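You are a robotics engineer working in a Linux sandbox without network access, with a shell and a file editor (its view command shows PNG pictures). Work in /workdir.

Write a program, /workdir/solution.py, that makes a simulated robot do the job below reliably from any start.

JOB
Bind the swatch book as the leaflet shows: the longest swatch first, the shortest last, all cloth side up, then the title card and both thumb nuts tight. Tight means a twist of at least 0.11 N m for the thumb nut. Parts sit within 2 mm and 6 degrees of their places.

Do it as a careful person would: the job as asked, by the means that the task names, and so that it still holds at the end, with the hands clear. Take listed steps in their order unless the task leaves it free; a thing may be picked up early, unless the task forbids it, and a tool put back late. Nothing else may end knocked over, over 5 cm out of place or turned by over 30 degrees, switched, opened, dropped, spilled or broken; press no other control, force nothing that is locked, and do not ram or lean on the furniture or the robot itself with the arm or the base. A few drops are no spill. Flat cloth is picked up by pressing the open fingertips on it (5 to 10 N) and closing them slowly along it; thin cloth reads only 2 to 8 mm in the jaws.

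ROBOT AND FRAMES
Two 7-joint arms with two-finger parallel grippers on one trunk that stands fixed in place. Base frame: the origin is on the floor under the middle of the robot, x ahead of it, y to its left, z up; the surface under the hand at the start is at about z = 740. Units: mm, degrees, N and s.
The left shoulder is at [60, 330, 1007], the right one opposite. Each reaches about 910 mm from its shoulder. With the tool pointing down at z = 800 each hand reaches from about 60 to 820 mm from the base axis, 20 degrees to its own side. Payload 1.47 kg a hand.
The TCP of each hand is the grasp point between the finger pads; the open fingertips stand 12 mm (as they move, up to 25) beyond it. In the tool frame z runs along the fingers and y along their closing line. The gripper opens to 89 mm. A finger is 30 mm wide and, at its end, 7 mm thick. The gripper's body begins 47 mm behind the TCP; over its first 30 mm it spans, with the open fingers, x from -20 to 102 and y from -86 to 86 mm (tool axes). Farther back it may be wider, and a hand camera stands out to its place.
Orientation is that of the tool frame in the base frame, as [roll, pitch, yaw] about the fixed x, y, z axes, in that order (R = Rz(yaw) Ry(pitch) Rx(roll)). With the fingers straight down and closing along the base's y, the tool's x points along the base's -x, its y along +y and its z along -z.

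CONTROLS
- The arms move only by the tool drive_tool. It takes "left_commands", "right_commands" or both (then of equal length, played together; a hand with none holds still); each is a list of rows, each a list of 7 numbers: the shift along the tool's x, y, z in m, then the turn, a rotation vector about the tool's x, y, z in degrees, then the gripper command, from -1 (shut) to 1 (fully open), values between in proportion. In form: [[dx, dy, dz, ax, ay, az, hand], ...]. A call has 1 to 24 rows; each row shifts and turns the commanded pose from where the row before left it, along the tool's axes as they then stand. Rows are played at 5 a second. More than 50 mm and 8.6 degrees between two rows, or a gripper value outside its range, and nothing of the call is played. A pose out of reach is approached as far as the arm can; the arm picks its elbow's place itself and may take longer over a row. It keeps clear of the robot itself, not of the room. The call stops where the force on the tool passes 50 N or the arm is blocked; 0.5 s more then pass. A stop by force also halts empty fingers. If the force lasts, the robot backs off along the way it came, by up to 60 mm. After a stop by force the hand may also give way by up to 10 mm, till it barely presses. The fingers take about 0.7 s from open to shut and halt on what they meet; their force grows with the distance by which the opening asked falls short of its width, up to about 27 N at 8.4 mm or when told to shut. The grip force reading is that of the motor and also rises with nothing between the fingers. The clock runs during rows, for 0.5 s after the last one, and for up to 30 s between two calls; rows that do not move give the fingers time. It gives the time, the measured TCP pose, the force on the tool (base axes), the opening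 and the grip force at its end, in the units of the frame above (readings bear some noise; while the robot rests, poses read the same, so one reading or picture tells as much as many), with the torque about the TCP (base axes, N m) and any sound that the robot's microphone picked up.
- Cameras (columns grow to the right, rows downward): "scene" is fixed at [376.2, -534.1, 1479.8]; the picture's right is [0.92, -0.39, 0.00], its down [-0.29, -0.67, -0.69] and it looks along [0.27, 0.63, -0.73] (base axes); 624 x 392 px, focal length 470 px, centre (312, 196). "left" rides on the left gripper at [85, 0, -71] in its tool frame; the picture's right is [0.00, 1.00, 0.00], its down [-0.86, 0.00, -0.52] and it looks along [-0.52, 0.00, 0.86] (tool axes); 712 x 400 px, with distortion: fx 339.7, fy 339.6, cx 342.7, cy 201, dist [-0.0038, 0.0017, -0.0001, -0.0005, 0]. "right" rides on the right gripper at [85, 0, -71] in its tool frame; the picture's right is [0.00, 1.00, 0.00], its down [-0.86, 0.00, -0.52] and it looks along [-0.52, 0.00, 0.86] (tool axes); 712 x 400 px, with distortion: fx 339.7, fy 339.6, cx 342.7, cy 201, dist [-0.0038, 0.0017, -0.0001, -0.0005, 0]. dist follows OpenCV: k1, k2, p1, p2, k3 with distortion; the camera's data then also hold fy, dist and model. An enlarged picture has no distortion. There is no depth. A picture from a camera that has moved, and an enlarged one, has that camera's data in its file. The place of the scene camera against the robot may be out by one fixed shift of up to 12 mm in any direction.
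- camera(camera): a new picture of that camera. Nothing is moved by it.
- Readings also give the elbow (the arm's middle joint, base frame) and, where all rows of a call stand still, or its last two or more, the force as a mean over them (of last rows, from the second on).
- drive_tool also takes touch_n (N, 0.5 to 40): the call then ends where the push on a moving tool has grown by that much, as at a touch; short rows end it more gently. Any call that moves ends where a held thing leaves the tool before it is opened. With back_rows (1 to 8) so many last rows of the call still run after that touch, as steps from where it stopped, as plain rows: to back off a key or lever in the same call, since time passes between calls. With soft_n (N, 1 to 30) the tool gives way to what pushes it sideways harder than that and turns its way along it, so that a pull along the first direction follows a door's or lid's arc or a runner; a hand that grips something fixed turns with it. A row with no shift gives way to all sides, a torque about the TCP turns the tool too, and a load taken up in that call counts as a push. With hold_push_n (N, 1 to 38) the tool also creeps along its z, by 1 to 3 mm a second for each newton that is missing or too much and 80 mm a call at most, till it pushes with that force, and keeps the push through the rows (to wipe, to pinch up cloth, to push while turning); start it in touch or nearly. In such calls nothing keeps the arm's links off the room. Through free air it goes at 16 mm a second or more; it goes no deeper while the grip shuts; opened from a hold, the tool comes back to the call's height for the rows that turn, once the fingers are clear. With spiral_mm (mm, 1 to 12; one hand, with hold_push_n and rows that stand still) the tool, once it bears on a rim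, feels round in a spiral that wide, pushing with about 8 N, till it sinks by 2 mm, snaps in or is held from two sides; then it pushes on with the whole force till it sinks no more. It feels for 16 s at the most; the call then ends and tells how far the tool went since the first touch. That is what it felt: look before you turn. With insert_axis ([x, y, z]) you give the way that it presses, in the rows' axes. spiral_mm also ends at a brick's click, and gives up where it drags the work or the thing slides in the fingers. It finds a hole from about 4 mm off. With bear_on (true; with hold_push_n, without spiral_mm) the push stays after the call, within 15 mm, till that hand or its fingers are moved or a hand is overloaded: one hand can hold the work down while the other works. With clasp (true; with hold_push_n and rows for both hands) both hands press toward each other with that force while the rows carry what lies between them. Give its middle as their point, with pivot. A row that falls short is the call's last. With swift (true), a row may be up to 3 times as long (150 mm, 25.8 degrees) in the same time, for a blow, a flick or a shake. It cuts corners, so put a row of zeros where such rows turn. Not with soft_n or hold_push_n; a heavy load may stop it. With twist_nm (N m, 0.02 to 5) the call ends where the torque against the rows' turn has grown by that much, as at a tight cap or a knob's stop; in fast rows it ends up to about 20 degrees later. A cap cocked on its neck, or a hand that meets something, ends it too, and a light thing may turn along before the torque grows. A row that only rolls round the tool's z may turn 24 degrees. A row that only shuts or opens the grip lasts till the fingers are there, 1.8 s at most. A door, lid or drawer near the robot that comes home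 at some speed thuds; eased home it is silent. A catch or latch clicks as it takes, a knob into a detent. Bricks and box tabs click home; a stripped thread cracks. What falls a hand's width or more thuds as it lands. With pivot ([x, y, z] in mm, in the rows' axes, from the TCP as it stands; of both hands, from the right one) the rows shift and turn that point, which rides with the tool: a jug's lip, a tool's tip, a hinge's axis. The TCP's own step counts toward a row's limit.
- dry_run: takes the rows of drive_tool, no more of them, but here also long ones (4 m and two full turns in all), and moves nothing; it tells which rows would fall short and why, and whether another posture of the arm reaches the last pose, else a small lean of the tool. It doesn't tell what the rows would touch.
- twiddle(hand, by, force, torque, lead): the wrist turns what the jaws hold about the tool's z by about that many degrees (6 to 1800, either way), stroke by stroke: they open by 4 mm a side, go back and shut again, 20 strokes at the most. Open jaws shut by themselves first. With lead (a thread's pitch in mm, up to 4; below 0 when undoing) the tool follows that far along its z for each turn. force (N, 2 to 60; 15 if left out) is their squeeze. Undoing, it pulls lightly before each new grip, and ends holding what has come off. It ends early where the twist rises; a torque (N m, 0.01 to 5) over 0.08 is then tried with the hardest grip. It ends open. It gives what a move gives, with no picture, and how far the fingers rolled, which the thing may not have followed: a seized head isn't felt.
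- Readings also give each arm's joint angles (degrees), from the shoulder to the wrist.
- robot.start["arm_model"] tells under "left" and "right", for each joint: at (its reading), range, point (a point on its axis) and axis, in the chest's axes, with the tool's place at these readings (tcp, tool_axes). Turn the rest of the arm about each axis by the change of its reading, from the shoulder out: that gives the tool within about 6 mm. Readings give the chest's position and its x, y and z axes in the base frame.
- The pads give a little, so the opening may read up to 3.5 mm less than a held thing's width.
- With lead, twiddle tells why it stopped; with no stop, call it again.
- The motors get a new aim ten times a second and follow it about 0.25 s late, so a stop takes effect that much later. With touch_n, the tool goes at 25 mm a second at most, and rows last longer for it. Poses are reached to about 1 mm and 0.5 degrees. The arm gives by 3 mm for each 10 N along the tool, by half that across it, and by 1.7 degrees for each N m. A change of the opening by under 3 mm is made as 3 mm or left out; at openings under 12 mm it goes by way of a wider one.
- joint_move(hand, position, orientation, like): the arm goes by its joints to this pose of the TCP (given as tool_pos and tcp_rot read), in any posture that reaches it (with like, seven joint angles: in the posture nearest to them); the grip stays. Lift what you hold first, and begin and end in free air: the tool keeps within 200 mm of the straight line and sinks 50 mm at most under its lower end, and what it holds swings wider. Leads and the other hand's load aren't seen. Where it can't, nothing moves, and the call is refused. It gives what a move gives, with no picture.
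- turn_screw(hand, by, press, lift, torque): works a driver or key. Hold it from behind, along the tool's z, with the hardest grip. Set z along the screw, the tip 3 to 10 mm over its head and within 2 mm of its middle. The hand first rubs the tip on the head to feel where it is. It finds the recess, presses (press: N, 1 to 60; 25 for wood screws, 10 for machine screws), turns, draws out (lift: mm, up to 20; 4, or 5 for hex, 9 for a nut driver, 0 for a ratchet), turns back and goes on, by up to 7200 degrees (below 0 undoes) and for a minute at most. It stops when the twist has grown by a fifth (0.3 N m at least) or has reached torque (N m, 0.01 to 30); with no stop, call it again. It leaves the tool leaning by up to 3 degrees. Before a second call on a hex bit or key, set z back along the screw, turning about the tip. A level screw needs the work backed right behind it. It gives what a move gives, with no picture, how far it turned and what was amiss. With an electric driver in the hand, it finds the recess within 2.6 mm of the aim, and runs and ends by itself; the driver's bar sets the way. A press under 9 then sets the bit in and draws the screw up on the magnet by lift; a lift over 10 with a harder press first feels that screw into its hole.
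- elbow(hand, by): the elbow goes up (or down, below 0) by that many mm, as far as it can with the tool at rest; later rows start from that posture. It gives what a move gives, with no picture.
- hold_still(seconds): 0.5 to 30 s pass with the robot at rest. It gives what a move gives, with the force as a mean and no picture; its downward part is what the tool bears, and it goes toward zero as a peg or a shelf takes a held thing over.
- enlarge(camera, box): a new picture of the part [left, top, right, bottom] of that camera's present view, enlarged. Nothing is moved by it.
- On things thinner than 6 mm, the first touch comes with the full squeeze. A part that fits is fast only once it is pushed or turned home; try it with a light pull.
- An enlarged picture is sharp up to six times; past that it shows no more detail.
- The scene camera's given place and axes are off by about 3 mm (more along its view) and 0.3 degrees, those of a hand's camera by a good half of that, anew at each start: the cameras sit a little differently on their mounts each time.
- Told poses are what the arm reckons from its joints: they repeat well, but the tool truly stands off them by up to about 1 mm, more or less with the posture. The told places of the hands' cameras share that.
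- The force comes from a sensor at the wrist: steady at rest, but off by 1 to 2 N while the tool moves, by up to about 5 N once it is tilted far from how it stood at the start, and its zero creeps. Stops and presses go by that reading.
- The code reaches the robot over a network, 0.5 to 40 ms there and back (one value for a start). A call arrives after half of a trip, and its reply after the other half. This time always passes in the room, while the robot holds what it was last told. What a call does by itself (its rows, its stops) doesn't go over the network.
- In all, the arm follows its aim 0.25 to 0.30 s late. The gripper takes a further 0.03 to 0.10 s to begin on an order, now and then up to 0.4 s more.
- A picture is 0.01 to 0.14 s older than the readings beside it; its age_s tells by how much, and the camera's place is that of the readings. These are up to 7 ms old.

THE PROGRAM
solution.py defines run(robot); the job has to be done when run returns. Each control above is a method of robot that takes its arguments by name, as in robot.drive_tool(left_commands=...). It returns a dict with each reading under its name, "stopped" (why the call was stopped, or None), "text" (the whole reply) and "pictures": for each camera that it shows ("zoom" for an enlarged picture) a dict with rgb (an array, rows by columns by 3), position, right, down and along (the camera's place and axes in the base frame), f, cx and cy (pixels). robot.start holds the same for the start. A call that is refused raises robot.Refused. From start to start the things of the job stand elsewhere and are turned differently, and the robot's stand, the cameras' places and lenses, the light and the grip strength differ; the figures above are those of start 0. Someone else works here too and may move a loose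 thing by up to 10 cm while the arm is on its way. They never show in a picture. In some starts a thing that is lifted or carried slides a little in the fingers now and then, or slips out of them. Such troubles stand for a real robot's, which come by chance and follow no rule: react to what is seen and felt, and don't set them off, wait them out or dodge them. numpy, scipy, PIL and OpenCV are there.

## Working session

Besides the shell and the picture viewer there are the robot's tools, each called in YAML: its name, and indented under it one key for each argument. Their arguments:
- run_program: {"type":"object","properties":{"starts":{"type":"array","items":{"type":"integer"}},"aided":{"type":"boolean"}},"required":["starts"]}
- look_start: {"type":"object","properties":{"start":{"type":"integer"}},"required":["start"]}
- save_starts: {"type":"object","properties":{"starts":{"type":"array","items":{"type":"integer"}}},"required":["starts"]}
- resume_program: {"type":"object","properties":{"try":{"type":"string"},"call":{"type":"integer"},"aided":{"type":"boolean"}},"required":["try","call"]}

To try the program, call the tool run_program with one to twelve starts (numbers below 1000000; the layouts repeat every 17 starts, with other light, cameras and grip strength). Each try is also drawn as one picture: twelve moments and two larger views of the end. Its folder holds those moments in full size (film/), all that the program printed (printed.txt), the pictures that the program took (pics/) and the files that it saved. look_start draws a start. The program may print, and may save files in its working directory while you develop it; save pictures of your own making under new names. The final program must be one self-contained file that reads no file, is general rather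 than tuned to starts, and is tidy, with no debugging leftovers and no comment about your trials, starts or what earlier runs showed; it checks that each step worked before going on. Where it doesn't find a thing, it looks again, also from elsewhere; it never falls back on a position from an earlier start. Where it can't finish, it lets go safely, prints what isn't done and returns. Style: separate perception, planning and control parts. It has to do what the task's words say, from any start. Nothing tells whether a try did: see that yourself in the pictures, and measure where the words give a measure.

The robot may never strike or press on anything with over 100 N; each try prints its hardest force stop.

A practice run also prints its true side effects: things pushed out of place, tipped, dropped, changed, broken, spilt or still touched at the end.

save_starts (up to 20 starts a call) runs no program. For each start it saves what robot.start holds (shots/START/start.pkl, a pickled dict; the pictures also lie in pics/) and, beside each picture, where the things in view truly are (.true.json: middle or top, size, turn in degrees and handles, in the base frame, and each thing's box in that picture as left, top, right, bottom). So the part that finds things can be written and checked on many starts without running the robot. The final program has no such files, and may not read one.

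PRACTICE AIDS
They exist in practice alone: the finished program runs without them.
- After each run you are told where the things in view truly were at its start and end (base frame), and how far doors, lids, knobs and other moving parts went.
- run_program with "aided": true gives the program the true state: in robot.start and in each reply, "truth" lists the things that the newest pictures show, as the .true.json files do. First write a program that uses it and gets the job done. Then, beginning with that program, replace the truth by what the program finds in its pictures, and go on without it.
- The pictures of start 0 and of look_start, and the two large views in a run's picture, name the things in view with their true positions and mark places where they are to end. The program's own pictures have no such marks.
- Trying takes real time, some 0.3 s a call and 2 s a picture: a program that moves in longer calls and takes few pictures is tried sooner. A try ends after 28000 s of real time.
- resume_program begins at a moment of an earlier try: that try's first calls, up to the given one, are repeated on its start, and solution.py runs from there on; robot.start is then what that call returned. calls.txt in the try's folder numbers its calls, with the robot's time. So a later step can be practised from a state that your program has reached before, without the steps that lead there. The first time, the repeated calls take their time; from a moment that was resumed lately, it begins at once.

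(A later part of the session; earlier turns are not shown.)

```bash
cd /workdir && cat src/f_plan.py src/g_control.py
```

```text
# ======================================================================================
# Planning
# ======================================================================================

SHOULDERS = {"left": np.array([60.0, 330.0, 1007.0]), "right": np.array([60.0, -330.0, 1007.0])}
UPPER_ARM, FOREARM, FOREARM_BEND, WRIST_OFFSET, WRIST_TO_TCP = 297.7, 351.2, 12.75, 76.0, 247.0
LOOK_HEIGHT = 55.0           # a thing is looked at from this far over its grip
NEAREST_GROUND = 380.0       # nothing is put down nearer to the robot
RIGHTING_LEAN = 62.0         # the hand's swing that lets a lying nut drop onto its end
ROUTE_STEP, TURN_STEP = 36.0, 8.0
FINGER_GAP = 1.5             # the least room under the fingers where they must not touch


def leaning(lean, heading=0.0):
    """The tool pointing down, its camera toward the heading, its fingers then swung that way by lean."""
    return turn(z=heading) @ turn(y=-lean) @ turn(x=180)


def on_corner(lean, width):
    """The tool's pose that has the fingers' lowest corner at the origin."""
    return leaning(lean) @ shift(FINGER_HALF_WIDTH, 0, -tip_reach(width))


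def tool_heading(tool):
    """The way that the camera's side of the tool faces, read off the jaws' level closing line."""
    return heading_of(tool[:3, 1]) + 90


def bearing(hand, point):
    return heading_of(point - SHOULDERS[hand])


def wrist_roll(hand, tool):
    return (tool_heading(tool) - bearing(hand, tool[:3, 3]) + 180) % 360 - 180


def strain(hand, tool):
    """What a pose costs the arm: it grows near full stretch, a straight wrist and the end of its roll."""
    axis = tool[:3, 2]
    span = tool[:3, 3] - WRIST_TO_TCP * axis - SHOULDERS[hand]
    along, across = span @ axis, np.linalg.norm(np.cross(span, axis)) - WRIST_OFFSET
    stretch = np.hypot(along, across)
    spare = UPPER_ARM + FOREARM - stretch
    if spare < 8 or stretch < 200:
        return np.inf
    droop = np.degrees(np.arccos((FOREARM ** 2 + stretch ** 2 - UPPER_ARM ** 2) / (2 * FOREARM * stretch)))
    bend = np.degrees(np.arctan2(across, along)) - droop - FOREARM_BEND
    roll = abs(wrist_roll(hand, tool))
    if bend < 10 or roll > 140:
        return np.inf
    return max(40 - spare, 0) / 10 + max(30 - bend, 0) / 7 + max(roll - 60, 0) / 40


@lru_cache(maxsize=None)
def gripper_points(opening):
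    """Points all over the gripper, in the tool frame."""
    points = []
    for low, high in np.vstack([finger_boxes(opening), BODY_BOXES]):
        step = 3 if high[2] > 5 else 8
        grid = np.array(list(product(*(np.linspace(a, b, int((b - a) / step) + 2) for a, b in zip(low, high)))))
        points.append(grid[(np.isclose(grid, low) | np.isclose(grid, high)).any(1)])
    return np.vstack(points)


def box_points(box, step=4.0):
    """Points all over a box's underside and top."""
    low, high = box.min(0), box.max(0)
    xs, ys = (np.linspace(a, b, int((b - a) / step) + 2) for a, b in zip(low[:2], high[:2]))
    return np.array(list(product(xs, ys, (low[2], high[2]))))


def room_for_jaws(relief, tool, width, opening, margin):
    """How far jaws that grip a width at this pose, and come or go with their tips as deep, could sink."""
    opened = tool @ shift(z=tip_reach(width) - tip_reach(opening))
    return min(relief.room(carry(pose, gripper_points(round(gap))), margin)
               for pose, gap in ((tool, width), (opened, opening)))


def withdrawn(tool, way):
    """The tool drawn that far up, square to the line on which its jaws close."""
    return shift(*way * unit(UP - tool[:3, 1] * tool[2, 1])) @ tool


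@dataclass
class Grip:
    """One way to take a thing. Of the poses that a round thing may be said to have, pose is the one meant."""
    pose: np.ndarray
    hold: np.ndarray           # the tool's pose in the thing's frame, once the jaws are shut
    width: float
    depth: float               # how far the fingers reach down its side
    least_depth: float
    cost: float
    hand: str = None
    opening: float = None      # of the jaws on their way in
    goal: np.ndarray = None    # the thing's pose where it is to go

    @property
    def tool(self):
        return self.pose @ self.hold


def card_grips(card, depth, for_threading):
    """Across the long edges, with the camera toward the holes. For threading, the camera has to see past them.
    A card with one edge on the ground is better taken askew, by jaws more level than it lies."""
    farthest = -card.rectangle[0] - 4
    best = min(farthest - 4, 45)
    roll = np.degrees(np.arcsin(card.pose[2, 1]))
    askews = {0} if for_threading else {0, np.clip(roll / 2, -12, 12), np.clip(roll, -20, 20)}
    balance = card.length / 2 - HEADER_END - 8
    behinds = np.arange(14, min(farthest, 62) + 1, 4) if for_threading else np.arange(14, farthest + 1, 8)
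    behinds, best = behinds[abs(behinds - balance) < 60], best if for_threading else balance
    for lean, behind, askew in product((0, 6, 12, 18, 24, 30, 36, 42), behinds, askews):
        edge = carry(turn(x=abs(askew)), (0, CARD_WIDTH / 2, 0))
        hold = shift(-behind) @ turn(x=-askew) @ shift(z=-depth - edge[2]) @ on_corner(lean, 2 * edge[1])
        yield Grip(card.pose, hold, 2 * edge[1], depth, 2.0 if for_threading else 0.5,
                   abs(lean - 10) / 12 + abs(behind - best) / 20)


def turning_hold():
    """The tool's pose in the frame of a nut that it turns."""
    return shift(-FINGER_HALF_WIDTH, 0, NUT_HEIGHT / 2 - 10) @ on_corner(0, 2 * NUT_RADIUS)


def nut_grips(nut, for_turning):
    """Across the knurling. A nut that is to be turned has to lie on the tool's axis."""
    width, middle = 2 * NUT_RADIUS, nut.pose[:3, 3]
    if not nut.upright:
        for side in (0, 180):
            pose = level_pose(middle, heading_of(nut.pose[:3, 2]) + side) @ turn(y=90)
            hold = turn(y=-90) @ shift(-5, 0, 1 - NUT_RADIUS) @ on_corner(0, width)
            yield Grip(pose, hold, width, 2 * NUT_RADIUS - 1, NUT_RADIUS + 3, 0)
        return
    styles = [(0, 15, 10)] if for_turning else [(0, 15, 11), (0, 7, 11), (0, 23, 11), (15, 6, 12), (25, 5, 12),
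                                                (35, 5, 12), (42, 4, 12)]
    for (lean, behind, depth), heading in product(styles, range(0, 360, 10)):
        hold = shift(-behind, 0, NUT_HEIGHT / 2 - depth) @ on_corner(lean, width)
        least = depth - (1.5 if for_turning else 6 if lean == 0 else 4)
        yield Grip(level_pose(middle, heading), hold, width, depth, least, lean / 20 + (lean == 0 and behind != 15))


def choose_grip(grips, goals, relief, hand_at_work, hands=HANDS):
    """The cheapest grip with which one hand reaches the thing and one of its goals, given as (cost, pose);
    None if there is none. Without goals it only has to reach the thing."""
    options, ends = [], {}
    for grip, hand in product(grips, hands):
        key = hand, grip.hold.tobytes()
        if key not in ends:
            ends[key] = min(((strain(hand, goal @ grip.hold) + cost, goal) for cost, goal in goals),
                            key=lambda end: end[0], default=(np.inf, None)) if goals is not None else (0, None)
        cost = grip.cost + ends[key][0] + (hand != hand_at_work)
        if np.isfinite(cost):
            cost += max(strain(hand, grip.tool), strain(hand, raised(grip.tool, LOOK_HEIGHT)))
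            options.append(replace(grip, hand=hand, goal=ends[key][1], cost=cost))
    best = None
    for grip in sorted((grip for grip in options if np.isfinite(grip.cost)), key=lambda grip: grip.cost):
        if best and grip.cost >= best.cost:
            break
        for spare, margin, penalty in ((14, 4, 0.0), (10, 3, 1.0), (8, 2, 2.5), (6, 1, 5.0)):
            lost = max(-room_for_jaws(relief, grip.tool, grip.width, grip.width + spare, margin), 0)
            cost = grip.cost + penalty + lost
            if grip.depth - lost >= grip.least_depth and (not best or cost < best.cost):
                best = replace(grip, cost=cost, opening=grip.width + spare, depth=grip.depth - lost,
                               hold=inverse(grip.pose) @ withdrawn(grip.tool, lost))
            if not lost:
                break
    return best


def free_places(scene, relief, thing):
    """Level, empty places to put a thing down, from where one hand can take it on to the posts: (cost, pose)."""
    def cost_of(pose):
        onward = min(strain(hand, pose @ shift(-20, 0, 20) @ leaning(0)) + strain(hand, scene.book @ leaning(0))
                     for hand in HANDS)
        return onward + distance(pose, thing.pose) / 150

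    is_card = isinstance(thing, Card)
    outline = box_points(thing.box, 6) * (1, 1.3, 0) if is_card else np.vstack([ring(22), ring(10)])
    places = []
    for x, y, heading in product(range(-330, 71, 20), range(-400, 401, 25), (0, 90, -90) if is_card else (0,)):
        pose = scene.book @ level_pose((x, y, 0), heading)
        pose[2, 3] = scene.ground(pose[:3, 3])
        around = carry(pose, outline)
        if around[:, 0].min() > NEAREST_GROUND and relief.room(around, 10) > -1 \
                and relief.under(around).min() > pose[2, 3] - 1:
            places.append((cost_of(pose), pose))
    places = sorted((place for place in places if np.isfinite(place[0])), key=lambda place: place[0])[:60]
    if is_card:
        goals = [(cost + 3, raised(pose, CARD_THICKNESS)) for cost, pose in places]
        if relief.room(carry(thing.home, outline), 3) > -1 + CARD_THICKNESS and np.isfinite(cost_of(thing.home)):
            goals.append((cost_of(thing.home), thing.home))
        return goals
    if thing.upright:
        return [(cost, pose @ shift(z=NUT_HEIGHT / 2) @ turn(z=heading))
                for (cost, pose), heading in product(places, (-45, 0, 45))]
    return [(cost, pose @ shift(z=10) @ turn(z=heading) @ turn(y=90 - RIGHTING_LEAN))
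            for (cost, pose), heading in product(places, (-90, -60, 60, 90))]


def choose_drag(thing, grips, relief, hand_at_work):
    """Where the jaws find no room: the hand, the pose of its shut fingertips on the thing, and the shortest
    free slide after which they do; None if there is none. grips(thing) gives the ways to take it."""
    points = box_points(thing.box)
    underside = carry(thing.pose, points[points[:, 2] < -1])
    middle = carry(thing.pose, thing.box.mean(0))
    top = middle + UP * (np.ptp(thing.box[:, 2]) / 2)
    slack = min(relief.room(underside, 0), 0) - 1.5
    for way in (way for reach in (8, 16, 28, 45, 70) for way in ring(reach, count=12)):
        if any(relief.room(underside + share * way, 0) < slack for share in np.linspace(0, 1, 24)):
            continue
        moved = replace(thing, pose=shift(*way) @ thing.pose)
        if not choose_grip(grips(moved), None, relief, hand_at_work):
            continue
        presses = [(hand, shift(*top) @ turn(z=heading) @ on_corner(lean, 0) @ shift(-FINGER_HALF_WIDTH * (lean == 0)))
                   for hand, lean, heading in product(HANDS, (0, 15, 30), (0, -45, 45))]
        costs = [max(strain(hand, tool), strain(hand, shift(*way) @ tool)) + (hand != hand_at_work)
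                 if relief.room(carry(tool, gripper_points(0)), 2) > -2 else np.inf for hand, tool in presses]
        if np.isfinite(min(costs)):
            return *presses[np.argmin(costs)], way
    return None


def close_to(tool, other):
    return distance(tool, other) < 25 and np.linalg.norm(rotation_vector(inverse(tool) @ other)) < 20


def in_sight(tool, point):
    return angle_between(carry(inverse(tool), point) - CAMERA_PLACE, CAMERA_SIGHT) < 24


def viewpoint(spot, height, hand_at_work, relief=None, hands=HANDS):
    """The hand and tool pose from which to look at a spot, with the camera that far over it."""
    options = []
    for hand, lean, share in product(hands, (0, 10, 20, 30, 40, 50), (0, 0.5, 1)):
        posture = leaning(lean, share * bearing(hand, spot))
        sight = posture[:3, :3] @ CAMERA_SIGHT
        tool = shift(*spot + sight * height / sight[2]) @ posture @ shift(*-CAMERA_PLACE)
        if not relief or relief.room(carry(tool, gripper_points(round(OPEN))), 12) > 15:
            options.append((strain(hand, tool) + abs(lean - 22) / 15 + share + 1.5 * (hand != hand_at_work), hand, tool))
    cost, hand, tool = min(options, key=lambda option: option[0], default=(np.inf, None, None))
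    return (hand, tool) if np.isfinite(cost) else None


def steps(start, end, stride):
    """Poses from start to end, that far apart at most and no more than one row's turn."""
    rotation, way = rotation_vector(inverse(start) @ end), end[:3, 3] - start[:3, 3]
    count = int(np.ceil(max(np.linalg.norm(way) / stride, np.linalg.norm(rotation) / TURN_STEP) - 1e-3))
    return [shift(*share * way) @ start @ turn(*share * rotation) for share in np.arange(1, count + 1) / max(count, 1)]


def route(hand, start, end, relief, load, clearance, lowest):
    """Waypoints that keep the load, given as points in the tool frame, that clear over the relief and not
    under the height lowest. They draw back toward the robot where that spares a climb."""
    def drawn_back(way):
        limit = max(start[0, 3], end[0, 3]) - way
        turns = [start, *(shift(x=min(limit - pose[0, 3], 0)) @ pose for pose in (start, end)), end]
        rolls = [wrist_roll(hand, pose) for pose in turns[1:3]]
        if abs(rolls[0] - rolls[1]) > 120:
            middle = (turns[1][:3, 3] + turns[2][:3, 3]) / 2
            turns.insert(2, shift(*middle) @ leaning(0, bearing(hand, middle) + np.mean(rolls)))
        poses = [start]
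        for a, b in pairwise(turns):
            poses += steps(a, raised(b, a[2, 3] - b[2, 3]), ROUTE_STEP)
        least = []
        for pose in poses:
            points = carry(pose, load)
            room = min(points[:, 2].min() - lowest, relief.room(points, 8) - clearance if relief else np.inf)
            least.append(pose[2, 3] - room)
        least = ndimage.maximum_filter1d(least, 3, mode="nearest")
        heights = np.minimum(np.maximum.accumulate(least), np.maximum.accumulate(least[::-1])[::-1])
        if np.isfinite(lowest):
            heights = np.maximum(heights, np.linspace(start[2, 3], end[2, 3], len(poses)))
        return [raised(pose, height - pose[2, 3]) for pose, height in zip(poses, heights)] + [end]

    def cost(poses):
        base = min(start[2, 3], end[2, 3])
        return sum(distance(a, b) * (1 + (b[2, 3] - base) / 25) for a, b in pairwise([start] + poses))

    return min((drawn_back(way) for way in (0, 30, 60, 90, 140, 200)), key=cost)
# ======================================================================================
# Control
# ======================================================================================

class Mishap(Exception):
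    """A step didn't work; it may be tried again."""


class Arm:
    """One arm with its gripper and camera."""
    ROWS_PER_CALL, ROLL_PER_ROW = 24, 22.0

    def __init__(self, robot, hand):
        self.robot, self.hand = robot, hand
        self.readings = robot.start
        self.opening = OPEN            # the one last asked for
        self.camera_places = []
        picture = robot.start["pictures"][hand]
        self.camera_axes = np.array([picture["right"], picture["down"], picture["along"]]) @ self.tool[:3, :3]
        self.lens, self.picture_size = picture, np.array(np.shape(picture["rgb"])[1::-1])

    def reading(self, name):
        return self.readings[f"{self.hand}_{name}"]

    @property
    def tool(self):
        pose = shift(*self.reading("tool_pos"))
        pose[:3, :3] = Rotation.from_euler("xyz", self.reading("tcp_rot"), degrees=True).as_matrix()
        return pose

    @property
    def width(self):
        return self.reading("width")

    def row(self, step=np.eye(4)):
        return [*map(float, step[:3, 3] / 1000), *map(float, rotation_vector(step)), 2 * self.opening / OPEN - 1]

    def play(self, rows, **options):
        """Plays the rows and tells whether they were stopped."""
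        for first in range(0, len(rows), self.ROWS_PER_CALL):
            commands = {f"{self.hand}_commands": rows[first:first + self.ROWS_PER_CALL]}
            self.readings = self.robot.drive_tool(**commands, **options)
            if self.readings["stopped"]:
                return True
        return False

    def rows_through(self, waypoints, stride):
        poses = [self.tool]
        for end in waypoints:
            poses += steps(poses[-1], end, stride)
        return [self.row(inverse(a) @ b) for a, b in pairwise(poses)]

    def move(self, *waypoints, stride=45.0):
        """Through free air. A long way may end a little off, which a second move makes good."""
        for way in (waypoints, waypoints[-1:]):
            if self.play(self.rows_through(way, stride) + [self.row()]):
                raise Mishap(f"the {self.hand} hand was stopped: {self.readings['stopped']}")
            if distance(self.tool, waypoints[-1]) < 4:
                return
        raise Mishap(f"the {self.hand} hand fell short of its aim")

    def feel(self, end, force, stride=2.5):
        """Slowly toward end; tells whether it was stopped on the way."""
        return self.play(self.rows_through([end], stride) + [self.row()], touch_n=force)

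    def slide(self, way, push):
        """Sideways while the tool keeps pushing."""
        self.play([self.row()] * 2 + self.rows_through([shift(*way) @ self.tool], 4.0), hold_push_n=push)

    def settle(self, end, point, tolerance):
        """Moves to end until a point that rides with the tool stands within tolerance of its place there."""
        for _ in range(5):
            miss = carry(self.tool, point) - carry(end, point)
            if np.linalg.norm(miss * (1, 1, 0.4)) < tolerance and abs(rotation_vector(self.tool @ inverse(end))[2]) < 0.4:
                break
            self.move(end, stride=20)

    def set_jaws(self, opening):
        self.opening = opening
        self.play([self.row()] * 2)

    def run_down(self, pitch, torque):
        """Turns what stands between the jaws down its thread; tells whether it came to bear that torque."""
        for _ in range(5):
            self.readings = self.robot.twiddle(hand=self.hand, by=1800, lead=pitch, torque=torque)
            self.opening = self.width
            if self.readings["stopped"]:
                return "torque asked" in self.readings["stopped"]
        return False

    def unwind(self):
        """Rolls the wrist to the middle of its range, which brings the camera to the far side."""
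        model = self.robot.start["arm_model"][self.hand]
        angle = -self.reading("joint angles")[6] * np.sign(np.dot(model["axis"][6], model["tool_axes"][2]))
        count = int(abs(angle) / self.ROLL_PER_ROW) + 1
        self.play([self.row(turn(z=angle / count))] * count)

    @property
    def camera_place(self):
        return np.median(self.camera_places, axis=0) if self.camera_places else CAMERA_PLACE

    def look(self):
        """A whole picture. The first ones also show, by the fingers, where the camera sits."""
        picture = self.robot.camera(camera=self.hand)["pictures"][self.hand]
        if len(self.camera_places) < 5 and self.width > OPEN - 1:
            place = locate_camera(picture, self.tool, self.width)
            self.camera_places += [] if place is None else [place]
        return View(picture, self.tool, self.camera_place, self.width)

    def look_closely(self, points):
        """An enlarged picture that holds the points."""
        local = (carry(inverse(self.tool), points) - self.camera_place) @ self.camera_axes.T
        pixels = local[:, :2] / local[:, 2:] * self.lens["f"] + (self.lens["cx"], self.lens["cy"])
        size = self.picture_size * np.clip((np.ptp(pixels, axis=0) / self.picture_size).max(), 1 / 6, 1)
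        low = np.clip((pixels.min(0) + pixels.max(0) - size) / 2, 0, self.picture_size - size)
        reply = self.robot.enlarge(camera=self.hand, box=[int(edge) for edge in (*low, *(low + size))])
        return View(reply["pictures"]["zoom"], self.tool, self.camera_place, self.width)
```

```bash
cd /workdir && cat src/h_job.py; cat dev/build.py dev/footer.py dev/lib.py dev/lg.sh
```

```text
# ======================================================================================
# The job
# ======================================================================================

PARKING = {"left": (330, 500, 1000), "right": (330, -500, 1000)}
TABLE_SPOTS = ((620, 190), (620, -50), (620, 430), (470, 190), (470, -200))     # in the base frame
BOOK_SPOTS = ((-70, 0), (-70, 100), (-70, -100), (-170, 0), (30, 0))            # in the book's frame
BOARD_SPOTS = ((-50, 0), (-50, 290), (80, 120), (80, -220), (-50, -290))
FURTHER_SPOTS = ((-130, -190), (-50, -520), (-250, -450), (-250, -150), (-250, 150), (-130, 190), (-50, 520),
                 (-250, 450), (80, 400), (80, -450))
TAIL_SPOTS = ((-60, 0, 0), (-30, 70, 0), (-90, -70, 0))                         # in a card's frame
SURVEY_HEIGHT, TRAVEL_HEIGHT = 310.0, 75.0     # of the camera and of the empty hand over the table
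IN_JAWS, ON_STACK = (3, 0.3, 5, 2, 5, 1), (1, 1, 4, 1.5, 2, 2)                  # how loosely a card's pose is known
CLEARANCE = 14.0
TOUCH = 6.0
TIGHT = 0.15
TRIES = 8


class Unfinished(Exception):
    """The job can't be brought to its end."""


class Workplace:
    """Both arms and what they have seen. One arm works at a time; the other waits aside."""

    def __init__(self, robot):
        self.scene = Scene()
        self.arms = {hand: Arm(robot, hand) for hand in HANDS}
        self.arm = None
        self.held = self.grip = self.last_nut_spot = None

    # ---- getting about

    def prepare(self):
        for self.arm in reversed(self.arms.values()):
            self.arm.unwind()
            self.park()

    def park(self):
        self.travel(self.arm.hand, shift(*PARKING[self.arm.hand]) @ leaning(0))

    def relief(self, *without):
        return Relief(self.scene, (self.held, *without)) if self.scene.leaflet is not None else None

    def travel(self, hand, tool):
        """An empty hand opens wide and travels high; a loaded one stays low, so that a fall is short."""
        if hand != self.arm.hand:
            self.park()
            self.arm = self.arms[hand]
        if self.held:
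            load = np.vstack([gripper_points(round(self.grip.width)),
                              carry(inverse(self.grip.hold), box_points(self.held.box))])
            lowest = -np.inf
        else:
            self.arm.opening, load, lowest = OPEN, gripper_points(round(OPEN)), self.scene.table + TRAVEL_HEIGHT
        self.arm.move(*route(hand, self.arm.tool, tool, self.relief(), load, CLEARANCE, lowest))

    # ---- looking

    def views(self, spots, height=SURVEY_HEIGHT, hands=HANDS):
        """Pictures from over those of the spots that a hand can look at."""
        for spot in spots:
            place = viewpoint(np.array([*spot[:2], self.scene.table]), height, self.arm.hand, self.relief(), hands)
            if place:
                self.travel(*place)
                yield self.arm.look()

    def around_book(self, spots):
        return [carry(self.scene.book, (*spot, 0)) for spot in spots]

    def sight_posts(self, view, search, places=HOLE_PLACES, height_known=True):
        """Takes the book's pose anew from its posts; tells whether they showed."""
        loose = (3, 3, 0.01 if height_known else 3, 0.01, 0.01, 2 if len(places) > 1 else 0.01)
        pose = locate(view, lambda *at: post_edges(*at, places), self.scene.book, search, loose, 0.5)
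        if pose is not None:
            self.scene.set_book(pose)
        return pose is not None

    def find_the_book(self, spots):
        """Finds the book by its rails and then, from close by, by its posts; tells whether it did."""
        scene = self.scene
        known = scene.book is not None
        for view in self.views(spots):
            pose = find_book(view, scene.table)
            if pose is None and known:
                pose = locate(view, rail_edges, scene.book, 2, (1, 1, 0.2, 0.1, 0.1, 0.5), 0.55)
            if pose is None:
                continue
            if known and scene.on_posts(pose, 4):
                return True
            scene.set_book(pose)
            tool = scene.book @ shift(-30, 0, 50) @ leaning(10)
            self.travel(min(HANDS, key=lambda hand: strain(hand, tool) + (hand != self.arm.hand)), tool)
            view = self.arm.look_closely(carry(scene.book, box_of((-20, -38, 20, 38), -10, 0)))
            if self.sight_posts(view, 9, height_known=known) or known:
                return True
        return False

    def survey(self):
        scene = self.scene
        if not self.find_the_book(TABLE_SPOTS):
            raise Unfinished("the book's back and its posts were not found")
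        scene.table = scene.book[2, 3] - POST_HEIGHT - BACK_THICKNESS - BOARD_THICKNESS
        views = list(self.views(self.around_book(BOARD_SPOTS)))
        scene.leaflet = find_leaflet(views, scene.book, scene.table)
        for view in views:
            scene.take_in_cards(view)
        for view in views:
            scene.take_in_nuts(view)
        if not self.search(lambda: all(card.sharpness for card in scene.cards), self.around_book(FURTHER_SPOTS)):
            raise Unfinished(f"{next(card for card in scene.cards if not card.sharpness).name} was not found")
        scene.note_blocks()

    def take_in(self, view):
        self.scene.take_in_cards(view)
        self.scene.take_in_nuts(view)

    def search(self, found, spots):
        """Looks at one spot after another until found() holds, and at each unmeasured swatch from above."""
        scene, views = self.scene, self.views(spots)
        while not found():
            if scene.strangers and not all(card.sharpness for card in scene.cards):
                stranger = scene.strangers[0]
                for view in self.views(carry(stranger.pose, TAIL_SPOTS), 0.85 * SURVEY_HEIGHT):
                    self.take_in(view)
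                    if stranger not in scene.strangers:
                        break
                else:
                    scene.strangers.remove(stranger)
                    scene.unmeasured.append(stranger)
                continue
            view = next(views, None)
            if view is None:
                return False
            self.take_in(view)
        return True

    def spots_from(self, point):
        """Where to seek a thing that was last at a point: there, around it, then everywhere."""
        everywhere = self.around_book(BOARD_SPOTS + FURTHER_SPOTS)
        return [point, *(point + ring(110, count=4)), *sorted(everywhere, key=lambda p: np.linalg.norm(p - point))]

    def confirm(self, thing, view):
        """Takes the pose of a thing anew from close by, and notes what lies around it."""
        if isinstance(thing, Card):
            pose = locate(view, thing.edges, thing.pose, 9, (4, 4, 5, 6, 6, 4), 0.65)
        else:
            pose = locate_nut(view, thing.pose[:3, 3], 9)
        if pose is None:
            self.scene.lose(thing)
            self.take_in(view)
            raise Mishap(f"{thing.name} is no longer where it was")
        thing.pose, thing.sharpness = untilted(pose, UP, 1.5), np.inf
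        self.take_in(view)

    # ---- taking and putting down

    def approach(self, thing, plan):
        """Brings a hand over a thing. plan() gives a grip or None; it is asked again after each look."""
        grip = plan()
        for _ in range(3):
            if grip and in_sight(raised(grip.tool, LOOK_HEIGHT), thing.pose[:3, 3]):
                self.travel(grip.hand, raised(grip.tool, LOOK_HEIGHT))
                view = self.arm.look()
            else:
                view = next(self.views([thing.pose[:3, 3]], 0.55 * SURVEY_HEIGHT, [grip.hand] if grip else HANDS), None)
            if view:
                self.confirm(thing, view)
            looked_for, grip = grip, plan()
            if not grip or (looked_for and grip.hand == looked_for.hand):
                break
        return grip

    def drag(self, thing, hand, tool, way):
        """Slides a thing along under the shut fingertips."""
        self.travel(hand, raised(tool, 45))
        self.arm.set_jaws(0)
        self.arm.move(raised(tool, 6))
        self.arm.feel(raised(tool, -8), TOUCH / 2)
        self.arm.slide(way, TOUCH)
        self.arm.move(raised(self.arm.tool, 40))
        thing.pose, thing.sharpness = shift(*way) @ thing.pose, FAINT

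    def pick_up(self, thing, grip):
        """Feels down beside the thing, to the ground if the grip reaches that far, and shuts the jaws."""
        if grip.hand != self.arm.hand or not close_to(self.arm.tool, raised(grip.tool, LOOK_HEIGHT)):
            self.travel(grip.hand, raised(grip.tool, LOOK_HEIGHT))
        arm = self.arm
        arm.opening = grip.opening
        above = withdrawn(grip.tool, grip.depth + 3)
        arm.move(raised(above, max(arm.tool[2, 3] - above[2, 3] - 10, 0)), above)
        arm.settle(above, np.zeros(3), 1.2)
        ground = self.relief(thing).room(carry(grip.tool, gripper_points(round(grip.opening))), 0)
        stretch = tip_reach(grip.width) - tip_reach(grip.opening)
        arm.feel(withdrawn(grip.tool, -ground - 2) if ground < stretch + 0.7 else grip.tool, TOUCH)
        if arm.tool[2, 3] - grip.tool[2, 3] + stretch > grip.depth - grip.least_depth + 1.5:
            self.scene.lose(thing)
            raise Mishap(f"the fingers met something beside {thing.name}")
        arm.set_jaws(0)
        hold = inverse(grip.pose) @ raised(grip.tool, arm.tool[2, 3] - grip.tool[2, 3])
        self.held, self.grip = thing, replace(grip, hold=hold)
        if not self.still_held():
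            raise Mishap(f"the jaws missed {thing.name}")

    def still_held(self):
        return abs(self.arm.width - self.grip.width) < 4

    def held_pose(self):
        return self.arm.tool @ inverse(self.grip.hold)

    def let_go(self):
        """Opens the jaws a little and draws the hand straight up."""
        self.held.pose, self.held = self.held_pose(), None
        self.arm.set_jaws(self.grip.opening)
        self.arm.move(raised(self.arm.tool, 40))

    def lowest_tool(self, pose):
        """The tool's pose that brings the held thing to a pose, or as near over it as the fingers fit."""
        tool = pose @ self.grip.hold
        room = room_for_jaws(self.relief(), tool, self.grip.width, self.grip.opening, 2)
        return raised(tool, max(FINGER_GAP - room, 0))

    def put_down(self, pose):
        thing, tool = self.held, self.lowest_tool(pose)
        self.travel(self.arm.hand, raised(tool, 10))
        self.arm.feel(raised(tool, -1), TOUCH / 2)
        self.let_go()
        thing.pose, thing.sharpness = pose if isinstance(thing, Card) else level_pose(pose[:3, 3]), FAINT

    def free_hand(self):
        """What the hand still holds goes back to where it was taken."""
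        if self.held and self.still_held():
            self.put_down(self.grip.pose)
        elif self.held:
            self.scene.lose(self.held)
            self.let_go()

    def recover(self):
        """After a mishap the hand is freed, and the book is checked for having shifted."""
        self.free_hand()
        self.find_the_book(self.around_book(BOOK_SPOTS))


class Binder(Workplace):
    """The steps of the job."""

    def persist(self, step, *arguments):
        for attempt in range(TRIES):
            try:
                if attempt:
                    self.recover()
                return step(*arguments)
            except Mishap as mishap:
                print(f"Trying again: {mishap}.")
                last = mishap
        raise Unfinished(str(last))

    def fetch(self, thing, grips, goal):
        """Takes a thing with a grip that reaches the goal. Where there is none, the thing is first set down
        elsewhere or slid to where the jaws find room. grips(thing, final) gives the ways to take it."""
        def plan():
            relief, hand = self.relief(thing), self.arm.hand
            return (choose_grip(grips(thing, True), [(0, goal)], relief, hand)
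                    or choose_grip(grips(thing, False), free_places(self.scene, relief, thing), relief, hand))

        for _ in range(4):
            grip = self.approach(thing, plan)
            if grip:
                self.pick_up(thing, grip)
                if grip.goal is goal:
                    return
                self.put_down(grip.goal)
                continue
            slide = choose_drag(thing, lambda moved: grips(moved, False), self.relief(thing), self.arm.hand)
            if not slide:
                raise Mishap(f"there is no room to take {thing.name}")
            self.drag(thing, *slide)
        raise Mishap(f"no hand brings {thing.name} to the posts")

    # ---- cards

    def bind(self, card):
        scene = self.scene
        if not self.search(lambda: card.sharpness, self.spots_from(carry(card.pose, (-40, 0, 0)))):
            if len(scene.unmeasured) != 1 or card.is_title:
                raise Unfinished(f"{card.name} was not found")
            card.pose, card.sharpness = scene.unmeasured.pop().pose, FAINT
        if scene.on_posts(card.pose, 5):
            self.travel(*viewpoint(scene.book[:3, 3], 120, self.arm.hand, self.relief()))
        else:
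            depth = min(9.0, -scene.stack_top - 4)
            self.fetch(card, lambda card, final: card_grips(card, depth, final), scene.book @ shift(-15))
            if not any(self.thread(card) for _ in range(3)):
                raise Mishap(f"{card.name} would not go onto the posts")
            self.let_go()
        seat = scene.book @ shift(z=scene.stack_top + CARD_THICKNESS)
        pose = self.sight_card(card.stacked_edges, seat, ON_STACK)
        if pose is not None and scene.on_posts(pose, 4) and 1.5 < pose[2, 3] - seat[2, 3] < 1 - scene.stack_top:
            self.press_home(seat)
            pose = self.sight_card(card.stacked_edges, seat, ON_STACK)
        if pose is not None and 1.2 < abs(carry(inverse(seat) @ pose, card.box.mean(0))[1]) < 8:
            self.square(card, seat)
            pose = self.sight_card(card.stacked_edges, seat, ON_STACK)
        if pose is None or not scene.on_posts(pose, 4) or abs(pose[2, 3] - seat[2, 3]) > 2:
            scene.lose(card)
            raise Mishap(f"{card.name} doesn't lie on the stack")
        card.pose = level_pose(seat[:3, 3], heading_of(pose[:3, 0]))
        scene.cards.remove(card)
        scene.bound.append(card)

    def sight_card(self, model, guess, loose):
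        view = self.arm.look_closely(carry(guess, box_of((-42, -38, 20, 38), 0, 0)))
        return locate(view, model, guess, 3, loose, 0.45)

    def press_home(self, seat):
        """Presses a card that hangs on the posts down, with the shut fingertips between them."""
        arm, lookout = self.arm, self.arm.tool
        tools = [seat @ shift(-2) @ on_corner(lean, 0) for lean in (10, 20, 30, 40)]
        tool = min(tools, key=lambda tool: strain(arm.hand, tool))
        over_tips = raised(tool, self.scene.book[2, 3] - seat[2, 3] + 8)
        arm.set_jaws(0)
        arm.move(raised(over_tips, 10), over_tips)
< truncated lines 324-345 >
...-70, -36, 10, 36), -6, 12)))
        pose = locate(view, card.edges, self.held_pose(), 8, IN_JAWS, 0.5)
        if pose is None or not self.still_held():
            raise Mishap(f"{card.name} doesn't show in the jaws")
        if not self.sight_posts(view, 5):
            raise Mishap("the posts don't show")
        grip.hold = inverse(untilted(pose, self.held_pose()[:3, 2], 1.5)) @ arm.tool
        over_tips = scene.book @ shift(z=CARD_THICKNESS + 4) @ grip.hold
        arm.move(raised(over_tips, 5))
        arm.settle(over_tips, inverse(grip.hold)[:3, 3], 0.6)
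        arm.feel(self.lowest_tool(scene.book @ shift(z=scene.stack_top + CARD_THICKNESS)), 2 * TOUCH)
        if not self.still_held():
            raise Mishap(f"{card.name} slipped out of the jaws")
        pose = self.sight_card(card.edges, self.held_pose(), IN_JAWS)
        return pose is not None and scene.on_posts(pose, 4) and pose[2, 3] < scene.book[2, 3] - 0.5

    # ---- nuts

    def close(self, y):
        """Puts a nut on the post at y, unless it has one, and turns it tight."""
        scene = self.scene
        if y in scene.closed_posts:
            self.reach_for_nut(y)
        else:
            post = carry(scene.book, (0, y, 0))
            if not self.search(lambda: scene.nuts, self.spots_from(self.last_nut_spot)):
                raise Unfinished(f"{Nut.name} was not found")
            nut = min(scene.nuts, key=lambda nut: np.linalg.norm(nut.pose[:3, 3] - post))
            try:
                self.fetch(nut, lambda nut, final: nut_grips(nut, final) if nut.upright or not final else (),
                           scene.book @ shift(0, y, NUT_HEIGHT / 2))
                self.set_on_post(nut, y)
            finally:
                self.last_nut_spot = (self.held_pose() if self.held else nut.pose)[:3, 3]
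        bears = self.arm.run_down(THREAD_PITCH, TIGHT)
        self.arm.move(raised(self.arm.tool, 30))
        self.arm.unwind()
        pose = self.sight_nut(y)
        if not bears or carry(inverse(scene.book), pose[:3, 3])[2] > scene.stack_top + NUT_HEIGHT / 2 + 2:
            raise Mishap(f"{Nut.name} isn't tight yet")

    def set_on_post(self, nut, y):
        """Lowers the held nut until it bears on the post's tip."""
        scene, arm, grip = self.scene, self.arm, self.grip
        self.travel(arm.hand, scene.book @ shift(-24, y, NUT_HEIGHT / 2 + 9) @ grip.hold)
        view = arm.look_closely(carry(scene.book, box_of((-36, y - 14, 6, y + 14), -6, 23)))
        pose = locate(view, Nut.edges, self.held_pose(), 5, (2, 0.3, 2, 0.5, 6, 0.1), 0.4)
        if pose is None or not self.still_held():
            raise Mishap(f"{nut.name} doesn't show in the jaws")
        in_tool = inverse(arm.tool) @ pose
        grip.hold = inverse(untilted(pose, UP, 3)) @ arm.tool
        if abs(in_tool[0, 3]) > 1.6 or angle_between(in_tool[:3, 2], -UP) > 6:
            raise Mishap(f"{nut.name} sits askew in the jaws")
        if not self.sight_posts(view, 4, (y,)):
            raise Mishap("the post doesn't show")
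        on_tip = scene.book @ shift(0, y, NUT_HEIGHT / 2) @ turn(x=180) @ shift(*-in_tool[:3, 3])
        arm.settle(raised(on_tip, 3), in_tool[:3, 3], 0.5)
        if not arm.feel(raised(on_tip, -7), TOUCH / 2, 1.0) or not self.still_held():
            raise Mishap(f"{nut.name} doesn't bear on the post")
        scene.nuts.remove(nut)
        scene.closed_posts.append(y)
        self.held = None

    def sight_nut(self, y):
        """The pose of the nut on the post at y, seen from just over it."""
        scene = self.scene
        seat = scene.book @ shift(0, y, scene.stack_top + NUT_HEIGHT / 2)
        tool = raised(seat, 55) @ leaning(0)
        self.travel(min(HANDS, key=lambda hand: strain(hand, tool) + (hand != self.arm.hand)), tool)
        view = self.arm.look_closely(carry(seat, Nut.box * 1.6))
        pose = locate(view, Nut.edges, raised(seat, 2), 4, (0.7, 0.7, 4, 2, 2, 0.1), 0.5)
        if pose is None:
            scene.closed_posts.remove(y)
            self.last_nut_spot = seat[:3, 3]
            raise Mishap(f"{Nut.name} doesn't sit on its post")
        return pose

    def reach_for_nut(self, y):
        """Brings the open jaws around a nut that is on its post."""
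        middle = self.sight_nut(y)[:3, 3]
        tool = level_pose(middle, heading_of(self.scene.book[:3, 0])) @ turning_hold()
        self.arm.opening = 2 * NUT_RADIUS + 9
        self.arm.move(raised(tool, 14))
        self.arm.settle(raised(tool, 14), np.zeros(3), 0.5)
        if self.arm.feel(tool, TOUCH):
            raise Mishap(f"the fingers met something beside {Nut.name}")

    # ---- the whole

    def work(self):
        self.prepare()
        self.survey()
        for card in list(self.scene.cards):
            self.persist(self.bind, card)
        self.last_nut_spot = self.scene.book[:3, 3]
        for y in (*HOLE_PLACES, HOLE_PLACES[0]):       # the second nut may take load off the first
            self.persist(self.close, y)
        self.park()

    def give_up(self):
        """Puts down what is held and draws the hand back."""
        for step in (self.free_hand, self.park):
            with suppress(Mishap, self.arm.robot.Refused):
                step()

    def left_to_do(self):
        return [f"bind {card.name}" for card in self.scene.cards] + ["make both thumb nuts tight"]


def run(robot):
    binder = Binder(robot)
    try:
        binder.work()
        print("The book is bound and both nuts are tight.")
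    except (Unfinished, Mishap, robot.Refused) as trouble:
        binder.give_up()
        print(f"Not done, because {trouble}. Left to do: {', '.join(binder.left_to_do())}.")
import sys,pickle,base64,zlib; sys.path.insert(0,'/workdir/dev')
from lib import source
src=source()
if 'final' not in sys.argv: src+=open('/workdir/dev/footer.py').read()
if 'resume' in sys.argv:
    i=sys.argv.index('resume'); f,n=sys.argv[i+1],int(sys.argv[i+2]); S=pickle.load(open(f'/workdir/runs/{f}/states.pkl','rb'))
    n=max(k for k in S if k<=n); print('resume from call',n,'of',sorted(S))
    src+='\nimport base64,zlib\n_ST=_pk.loads(zlib.decompress(base64.b64decode(%r)))\n'%base64.b64encode(zlib.compress(pickle.dumps(S[n])))
    src+='Workplace.__init__=lambda s,robot:_restore(s,robot,_ST,%d)\nWorkplace.prepare=Workplace.survey=lambda s:None\n'%n
for a in sys.argv[1:]:
    if a.endswith('.py'): src+='\n'+open(a).read()
compile(src,'solution.py','exec')
open('/workdir/solution.py','w').write(src); print(len(src.split('\n')),'lines')


# ---------------- development logging ----------------
import pickle as _pk, time as _tm, traceback as _tb, functools as _ft
np.set_printoptions(precision=2, suppress=True, linewidth=250)
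import builtins as _bi
_TXT = []
def print(*a):
    line = ' '.join(map(str, a)); _TXT.append(line)
    if line.startswith(('CRASH', 'END', 'Trying', 'Not done', 'The book', '!')): _bi.print(line[:1500])
_LOG = []; _S = {'n': 0, 'truth': {}, 'b': None}
def _fmt(v):
    if isinstance(v, np.ndarray) and v.shape == (4, 4):
        return '<%s|%s>' % (' '.join('%.2f' % a for a in v[:3, 3]), ' '.join('%.1f' % a for a in Rotation.from_matrix(v[:3, :3]).as_euler('xyz', degrees=True)))
    if isinstance(v, Card): return 'Card(%s %s)' % (None if v.length is None else round(float(v.length)), _fmt(v.pose) if v.pose is not None else None)
    if isinstance(v, Nut): return 'Nut(%s)' % _fmt(v.pose)
    if isinstance(v, Grip): return 'Grip(%s tool%s d%.1f o%.0f c%.1f goal%s)' % (v.hand, _fmt(v.tool), v.depth, v.opening, v.cost, _fmt(v.goal))
    if isinstance(v, Fit): return 'Fit(%s %.2f)' % (_fmt(v.pose), v.support)
    if isinstance(v, (float, np.floating)): return '%.2f' % v
    if isinstance(v, (bool, np.bool_, int, str, type(None))): return str(v)
    if isinstance(v, (list, tuple)) and len(v) < 13: return '[' + ', '.join(_fmt(a) for a in v) + ']'
    return '.'
class _Robot:
    def __init__(s, r): s._r = r; s.start = r.start; s.Refused = r.Refused
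    def __getattr__(s, name):
        f = getattr(s._r, name)
        def call(**kw):
            r = f(**kw); _S['n'] += 1
            h = kw.get('hand') or kw.get('camera') or ('left' if 'left_commands' in kw else 'right')
            for t in r.get('truth') or []: _S['truth'][t['name']] = t
            opts = {k: v for k, v in kw.items() if not k.endswith('commands')}
            extra = [l for l in r['text'].split('\n') if l.strip() and not l.startswith(('left_', 'right_', 'chest', 'time_s', 'left joints', 'right joints', 'truth', 'stopped', 'picture'))] if name not in ('camera', 'enlarge') else ''
            if name in ('camera', 'enlarge'): print('   #%d' % _S['n'], name, kw)
            else: print('   #%d %s %s %s t%s' % (_S['n'], name, h, opts or len(kw.get(h + '_commands', [])), r.get('time_s')), r.get(h + '_tool_pos'), r.get(h + '_tcp_rot'), 'F', r.get(h + '_force'), 'w', r.get(h + '_width'), 'q6', (r.get(h + '_joint angles') or [0] * 7)[5:], (r.get('stopped') or ''), extra or '')
            if name in ('camera', 'enlarge'):
                p = dict(list(r['pictures'].values())[0]); p['jpg'] = cv2.imencode('.png', np.asarray(p.pop('rgb')))[1]
                b = _S['b']
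                _LOG.append((_S['n'], h, p, {k: v for k, v in b.arms[h].readings.items() if k not in ('pictures', 'text', 'arm_model')}, b.arms[h].camera_place, r.get('truth')))
            return r
        return call
def _trace(owner, name, show_args=True):
    f = owner[name] if isinstance(owner, dict) else getattr(owner, name)
    @_ft.wraps(f)
    def g(*a, **k):
        t = _tm.process_time()
        if not isinstance(owner, dict): print('>', name, ' '.join(_fmt(x) for x in a[1:]))
        r = f(*a, **k)
        if r is not None or isinstance(owner, dict): print('  =', name, ' '.join(x for x in map(_fmt, a) if x != '.') if isinstance(owner, dict) and show_args else '', '->', _fmt(r), '(%.1fs)' % (_tm.process_time() - t))
        return r
    if isinstance(owner, dict): owner[name] = g
    else: setattr(owner, name, g)
for _n in ('locate', 'locate_nut', 'choose_drag', 'find_book', 'find_leaflet', 'find_swatches', 'find_title', 'find_nuts'): _trace(globals(), _n)
for _c in (Workplace, Binder):
    for _n in ('survey', 'confirm', 'pick_up', 'let_go', 'put_down', 'recover', 'bind', 'thread', 'close', 'set_on_post', 'search', 'drag', 'square', 'press_home', 'sight_nut', 'reach_for_nut'):
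        if _n in vars(_c): _trace(_c, _n)
_fit = fit_edges
def fit_edges(*a, **k):
    r = _fit(*a, **k); _S.setdefault('fits', []).append(r); return r
_locate = locate
def locate(*a, **k):
    _S['fits'] = []; r = _locate(*a, **k); print('    support %.2f' % max([f.support for f in _S['fits'] if r is None or f.pose is r])); return r
_init = Workplace.__init__
def _i(s, *a): _init(s, *a); _S['b'] = s
Workplace.__init__ = _i
_survey = Workplace.survey
def _sv(s):
    _survey(s)
    print('SCENE table %.2f' % s.scene.table, _fmt(s.scene.book), _fmt(s.scene.leaflet))
    for t in s.scene.cards + s.scene.nuts: print('SCENE', _fmt(t))
Workplace.survey = _sv
_run = run
def run(robot):
    try: _run(_Robot(robot))
    except Exception: print('CRASH', _tb.format_exc())
    _pk.dump(_LOG, open('log.pkl', 'wb'))
    open('log.txt', 'w').write('\n'.join(_TXT) + '\n')
    print('END', _S['n'], 'calls')
import copy as _cp
_STATES = {}
def _plain(o):
    if isinstance(o, (Card, Nut)): return (type(o).__name__, _cp.deepcopy(vars(o)))
    return [_plain(a) for a in o] if isinstance(o, list) else _cp.deepcopy(o)
def _rich(o):
    if isinstance(o, tuple) and len(o) == 2 and o[0] in ('Card', 'Nut'): return globals()[o[0]](**o[1])
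    return [_rich(a) for a in o] if isinstance(o, list) else o
def _light(r): return {k: v for k, v in r.items() if k not in ('pictures', 'text', 'truth')}
def _snapshot(b):
    _STATES[_S['n']] = dict(scene={k: _plain(v) for k, v in vars(b.scene).items()}, hand=b.arm.hand,
        arms={h: {k: (_light(v) if k == 'readings' else {a: c for a, c in v.items() if a != 'rgb'} if k == 'lens' else _cp.deepcopy(v)) for k, v in vars(a).items() if k != 'robot'} for h, a in b.arms.items()})
    print('STATE', _S['n'])
def _restore(b, robot, st, n):
    b.scene = Scene(); vars(b.scene).update({k: _rich(v) for k, v in st['scene'].items()})
    b.arms = {h: Arm.__new__(Arm) for h in HANDS}
    for h, a in b.arms.items(): vars(a).update(st['arms'][h]); a.robot = robot
    b.arm = b.arms[st['hand']]; b.held = b.grip = None; _S['b'] = b; _S['n'] = n
_persist = Binder.persist
def _ps(s, *a): _snapshot(s); return _persist(s, *a)
Binder.persist = _ps
_run2 = run
def run(robot):
    _run2(robot); _pk.dump(_STATES, open('states.pkl', 'wb'))
import glob, pickle, sys, json
import numpy as np, cv2
def source(parts=None):
    return ''.join(open(f).read().rstrip('\n')+'\n\n\n' for f in sorted(glob.glob('/workdir/src/*.py')) if parts is None or f.split('/')[-1][0] in parts).rstrip('\n')+'\n'
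def load(ns,parts=None):
    src=source(parts); open('/tmp/sol.py','w').write(src)
    exec(compile(src,'/tmp/sol.py','exec'),ns)
def toolpose(r,h):
    from scipy.spatial.transform import Rotation as R
    T=np.eye(4); T[:3,:3]=R.from_euler('xyz',r[h+'_tcp_rot'],degrees=True).as_matrix(); T[:3,3]=r[h+'_tool_pos']; return T
def sheet(ims,out='/workdir/pics/m.png',cols=2,size=(712,400)):
    ims=[cv2.resize(np.ascontiguousarray(np.clip(i,0,255).astype(np.uint8)),size,interpolation=cv2.INTER_AREA) for i in ims]
    while len(ims)%cols: ims.append(ims[0]*0)
    cv2.imwrite(out,np.vstack([np.hstack(ims[i:i+cols]) for i in range(0,len(ims),cols)])[:,:,::-1])
def dots(im,px,col=(255,0,0),r=1):
    for p in np.reshape(px,(-1,2)):
        if np.all(np.abs(p)<5000): cv2.circle(im,(int(p[0]*8),int(p[1]*8)),int(r*8),col,-1,cv2.LINE_AA,3)
np.set_printoptions(precision=2,suppress=True,linewidth=200)
def runlog(folder):
    out={}
    for e in pickle.load(open(f'/workdir/runs/{folder}/log.pkl','rb')):
        n,h,p,r,place=e[:5]; p=dict(p); p['rgb']=cv2.imdecode(p.pop('jpg'),1)
        out[n]=dict(hand=h,picture=p,readings=r,place=place,truth=e[5] if len(e)>5 else None,tool=e[6] if len(e)>6 else toolpose(r,h),width=r[h+'_width'])
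    return out
def overlay(view,edges_poses,k=1,crop=None):
    im=np.ascontiguousarray(np.clip(view.image[...,:3]*1.3,0,255).astype(np.uint8))
    im=cv2.resize(im,None,fx=k,fy=k,interpolation=cv2.INTER_CUBIC)
    cols=[(255,0,0),(0,255,0),(0,255,255),(255,0,255)]
    for i,(edges,pose) in enumerate(edges_poses):
        for e in edges: dots(im,(view.project(e.points@pose[:3,:3].T+pose[:3,3])+0.5)*k-0.5,cols[i%4],1)
    return im
#!/bin/bash
# usage: lg.sh folder from to
awk -v a="$2" -v b="$3" '{ if (match($0,/^   #[0-9]+/)) n=substr($0,5,RLENGTH-4)+0; if (n>=a && n<=b) print }' /workdir/runs/$1/log.txt | grep -v -e '^ *$' -e '= find_swatches' -e '= find_title' -e '= find_nuts' | sed -e 's/stopped in row/STOP row/' -e 's/; the commanded pose.*//' -e 's/drive_tool //' -e 's/ q6 \[[^]]*\]//' | cut -c1-${4:-210}
```

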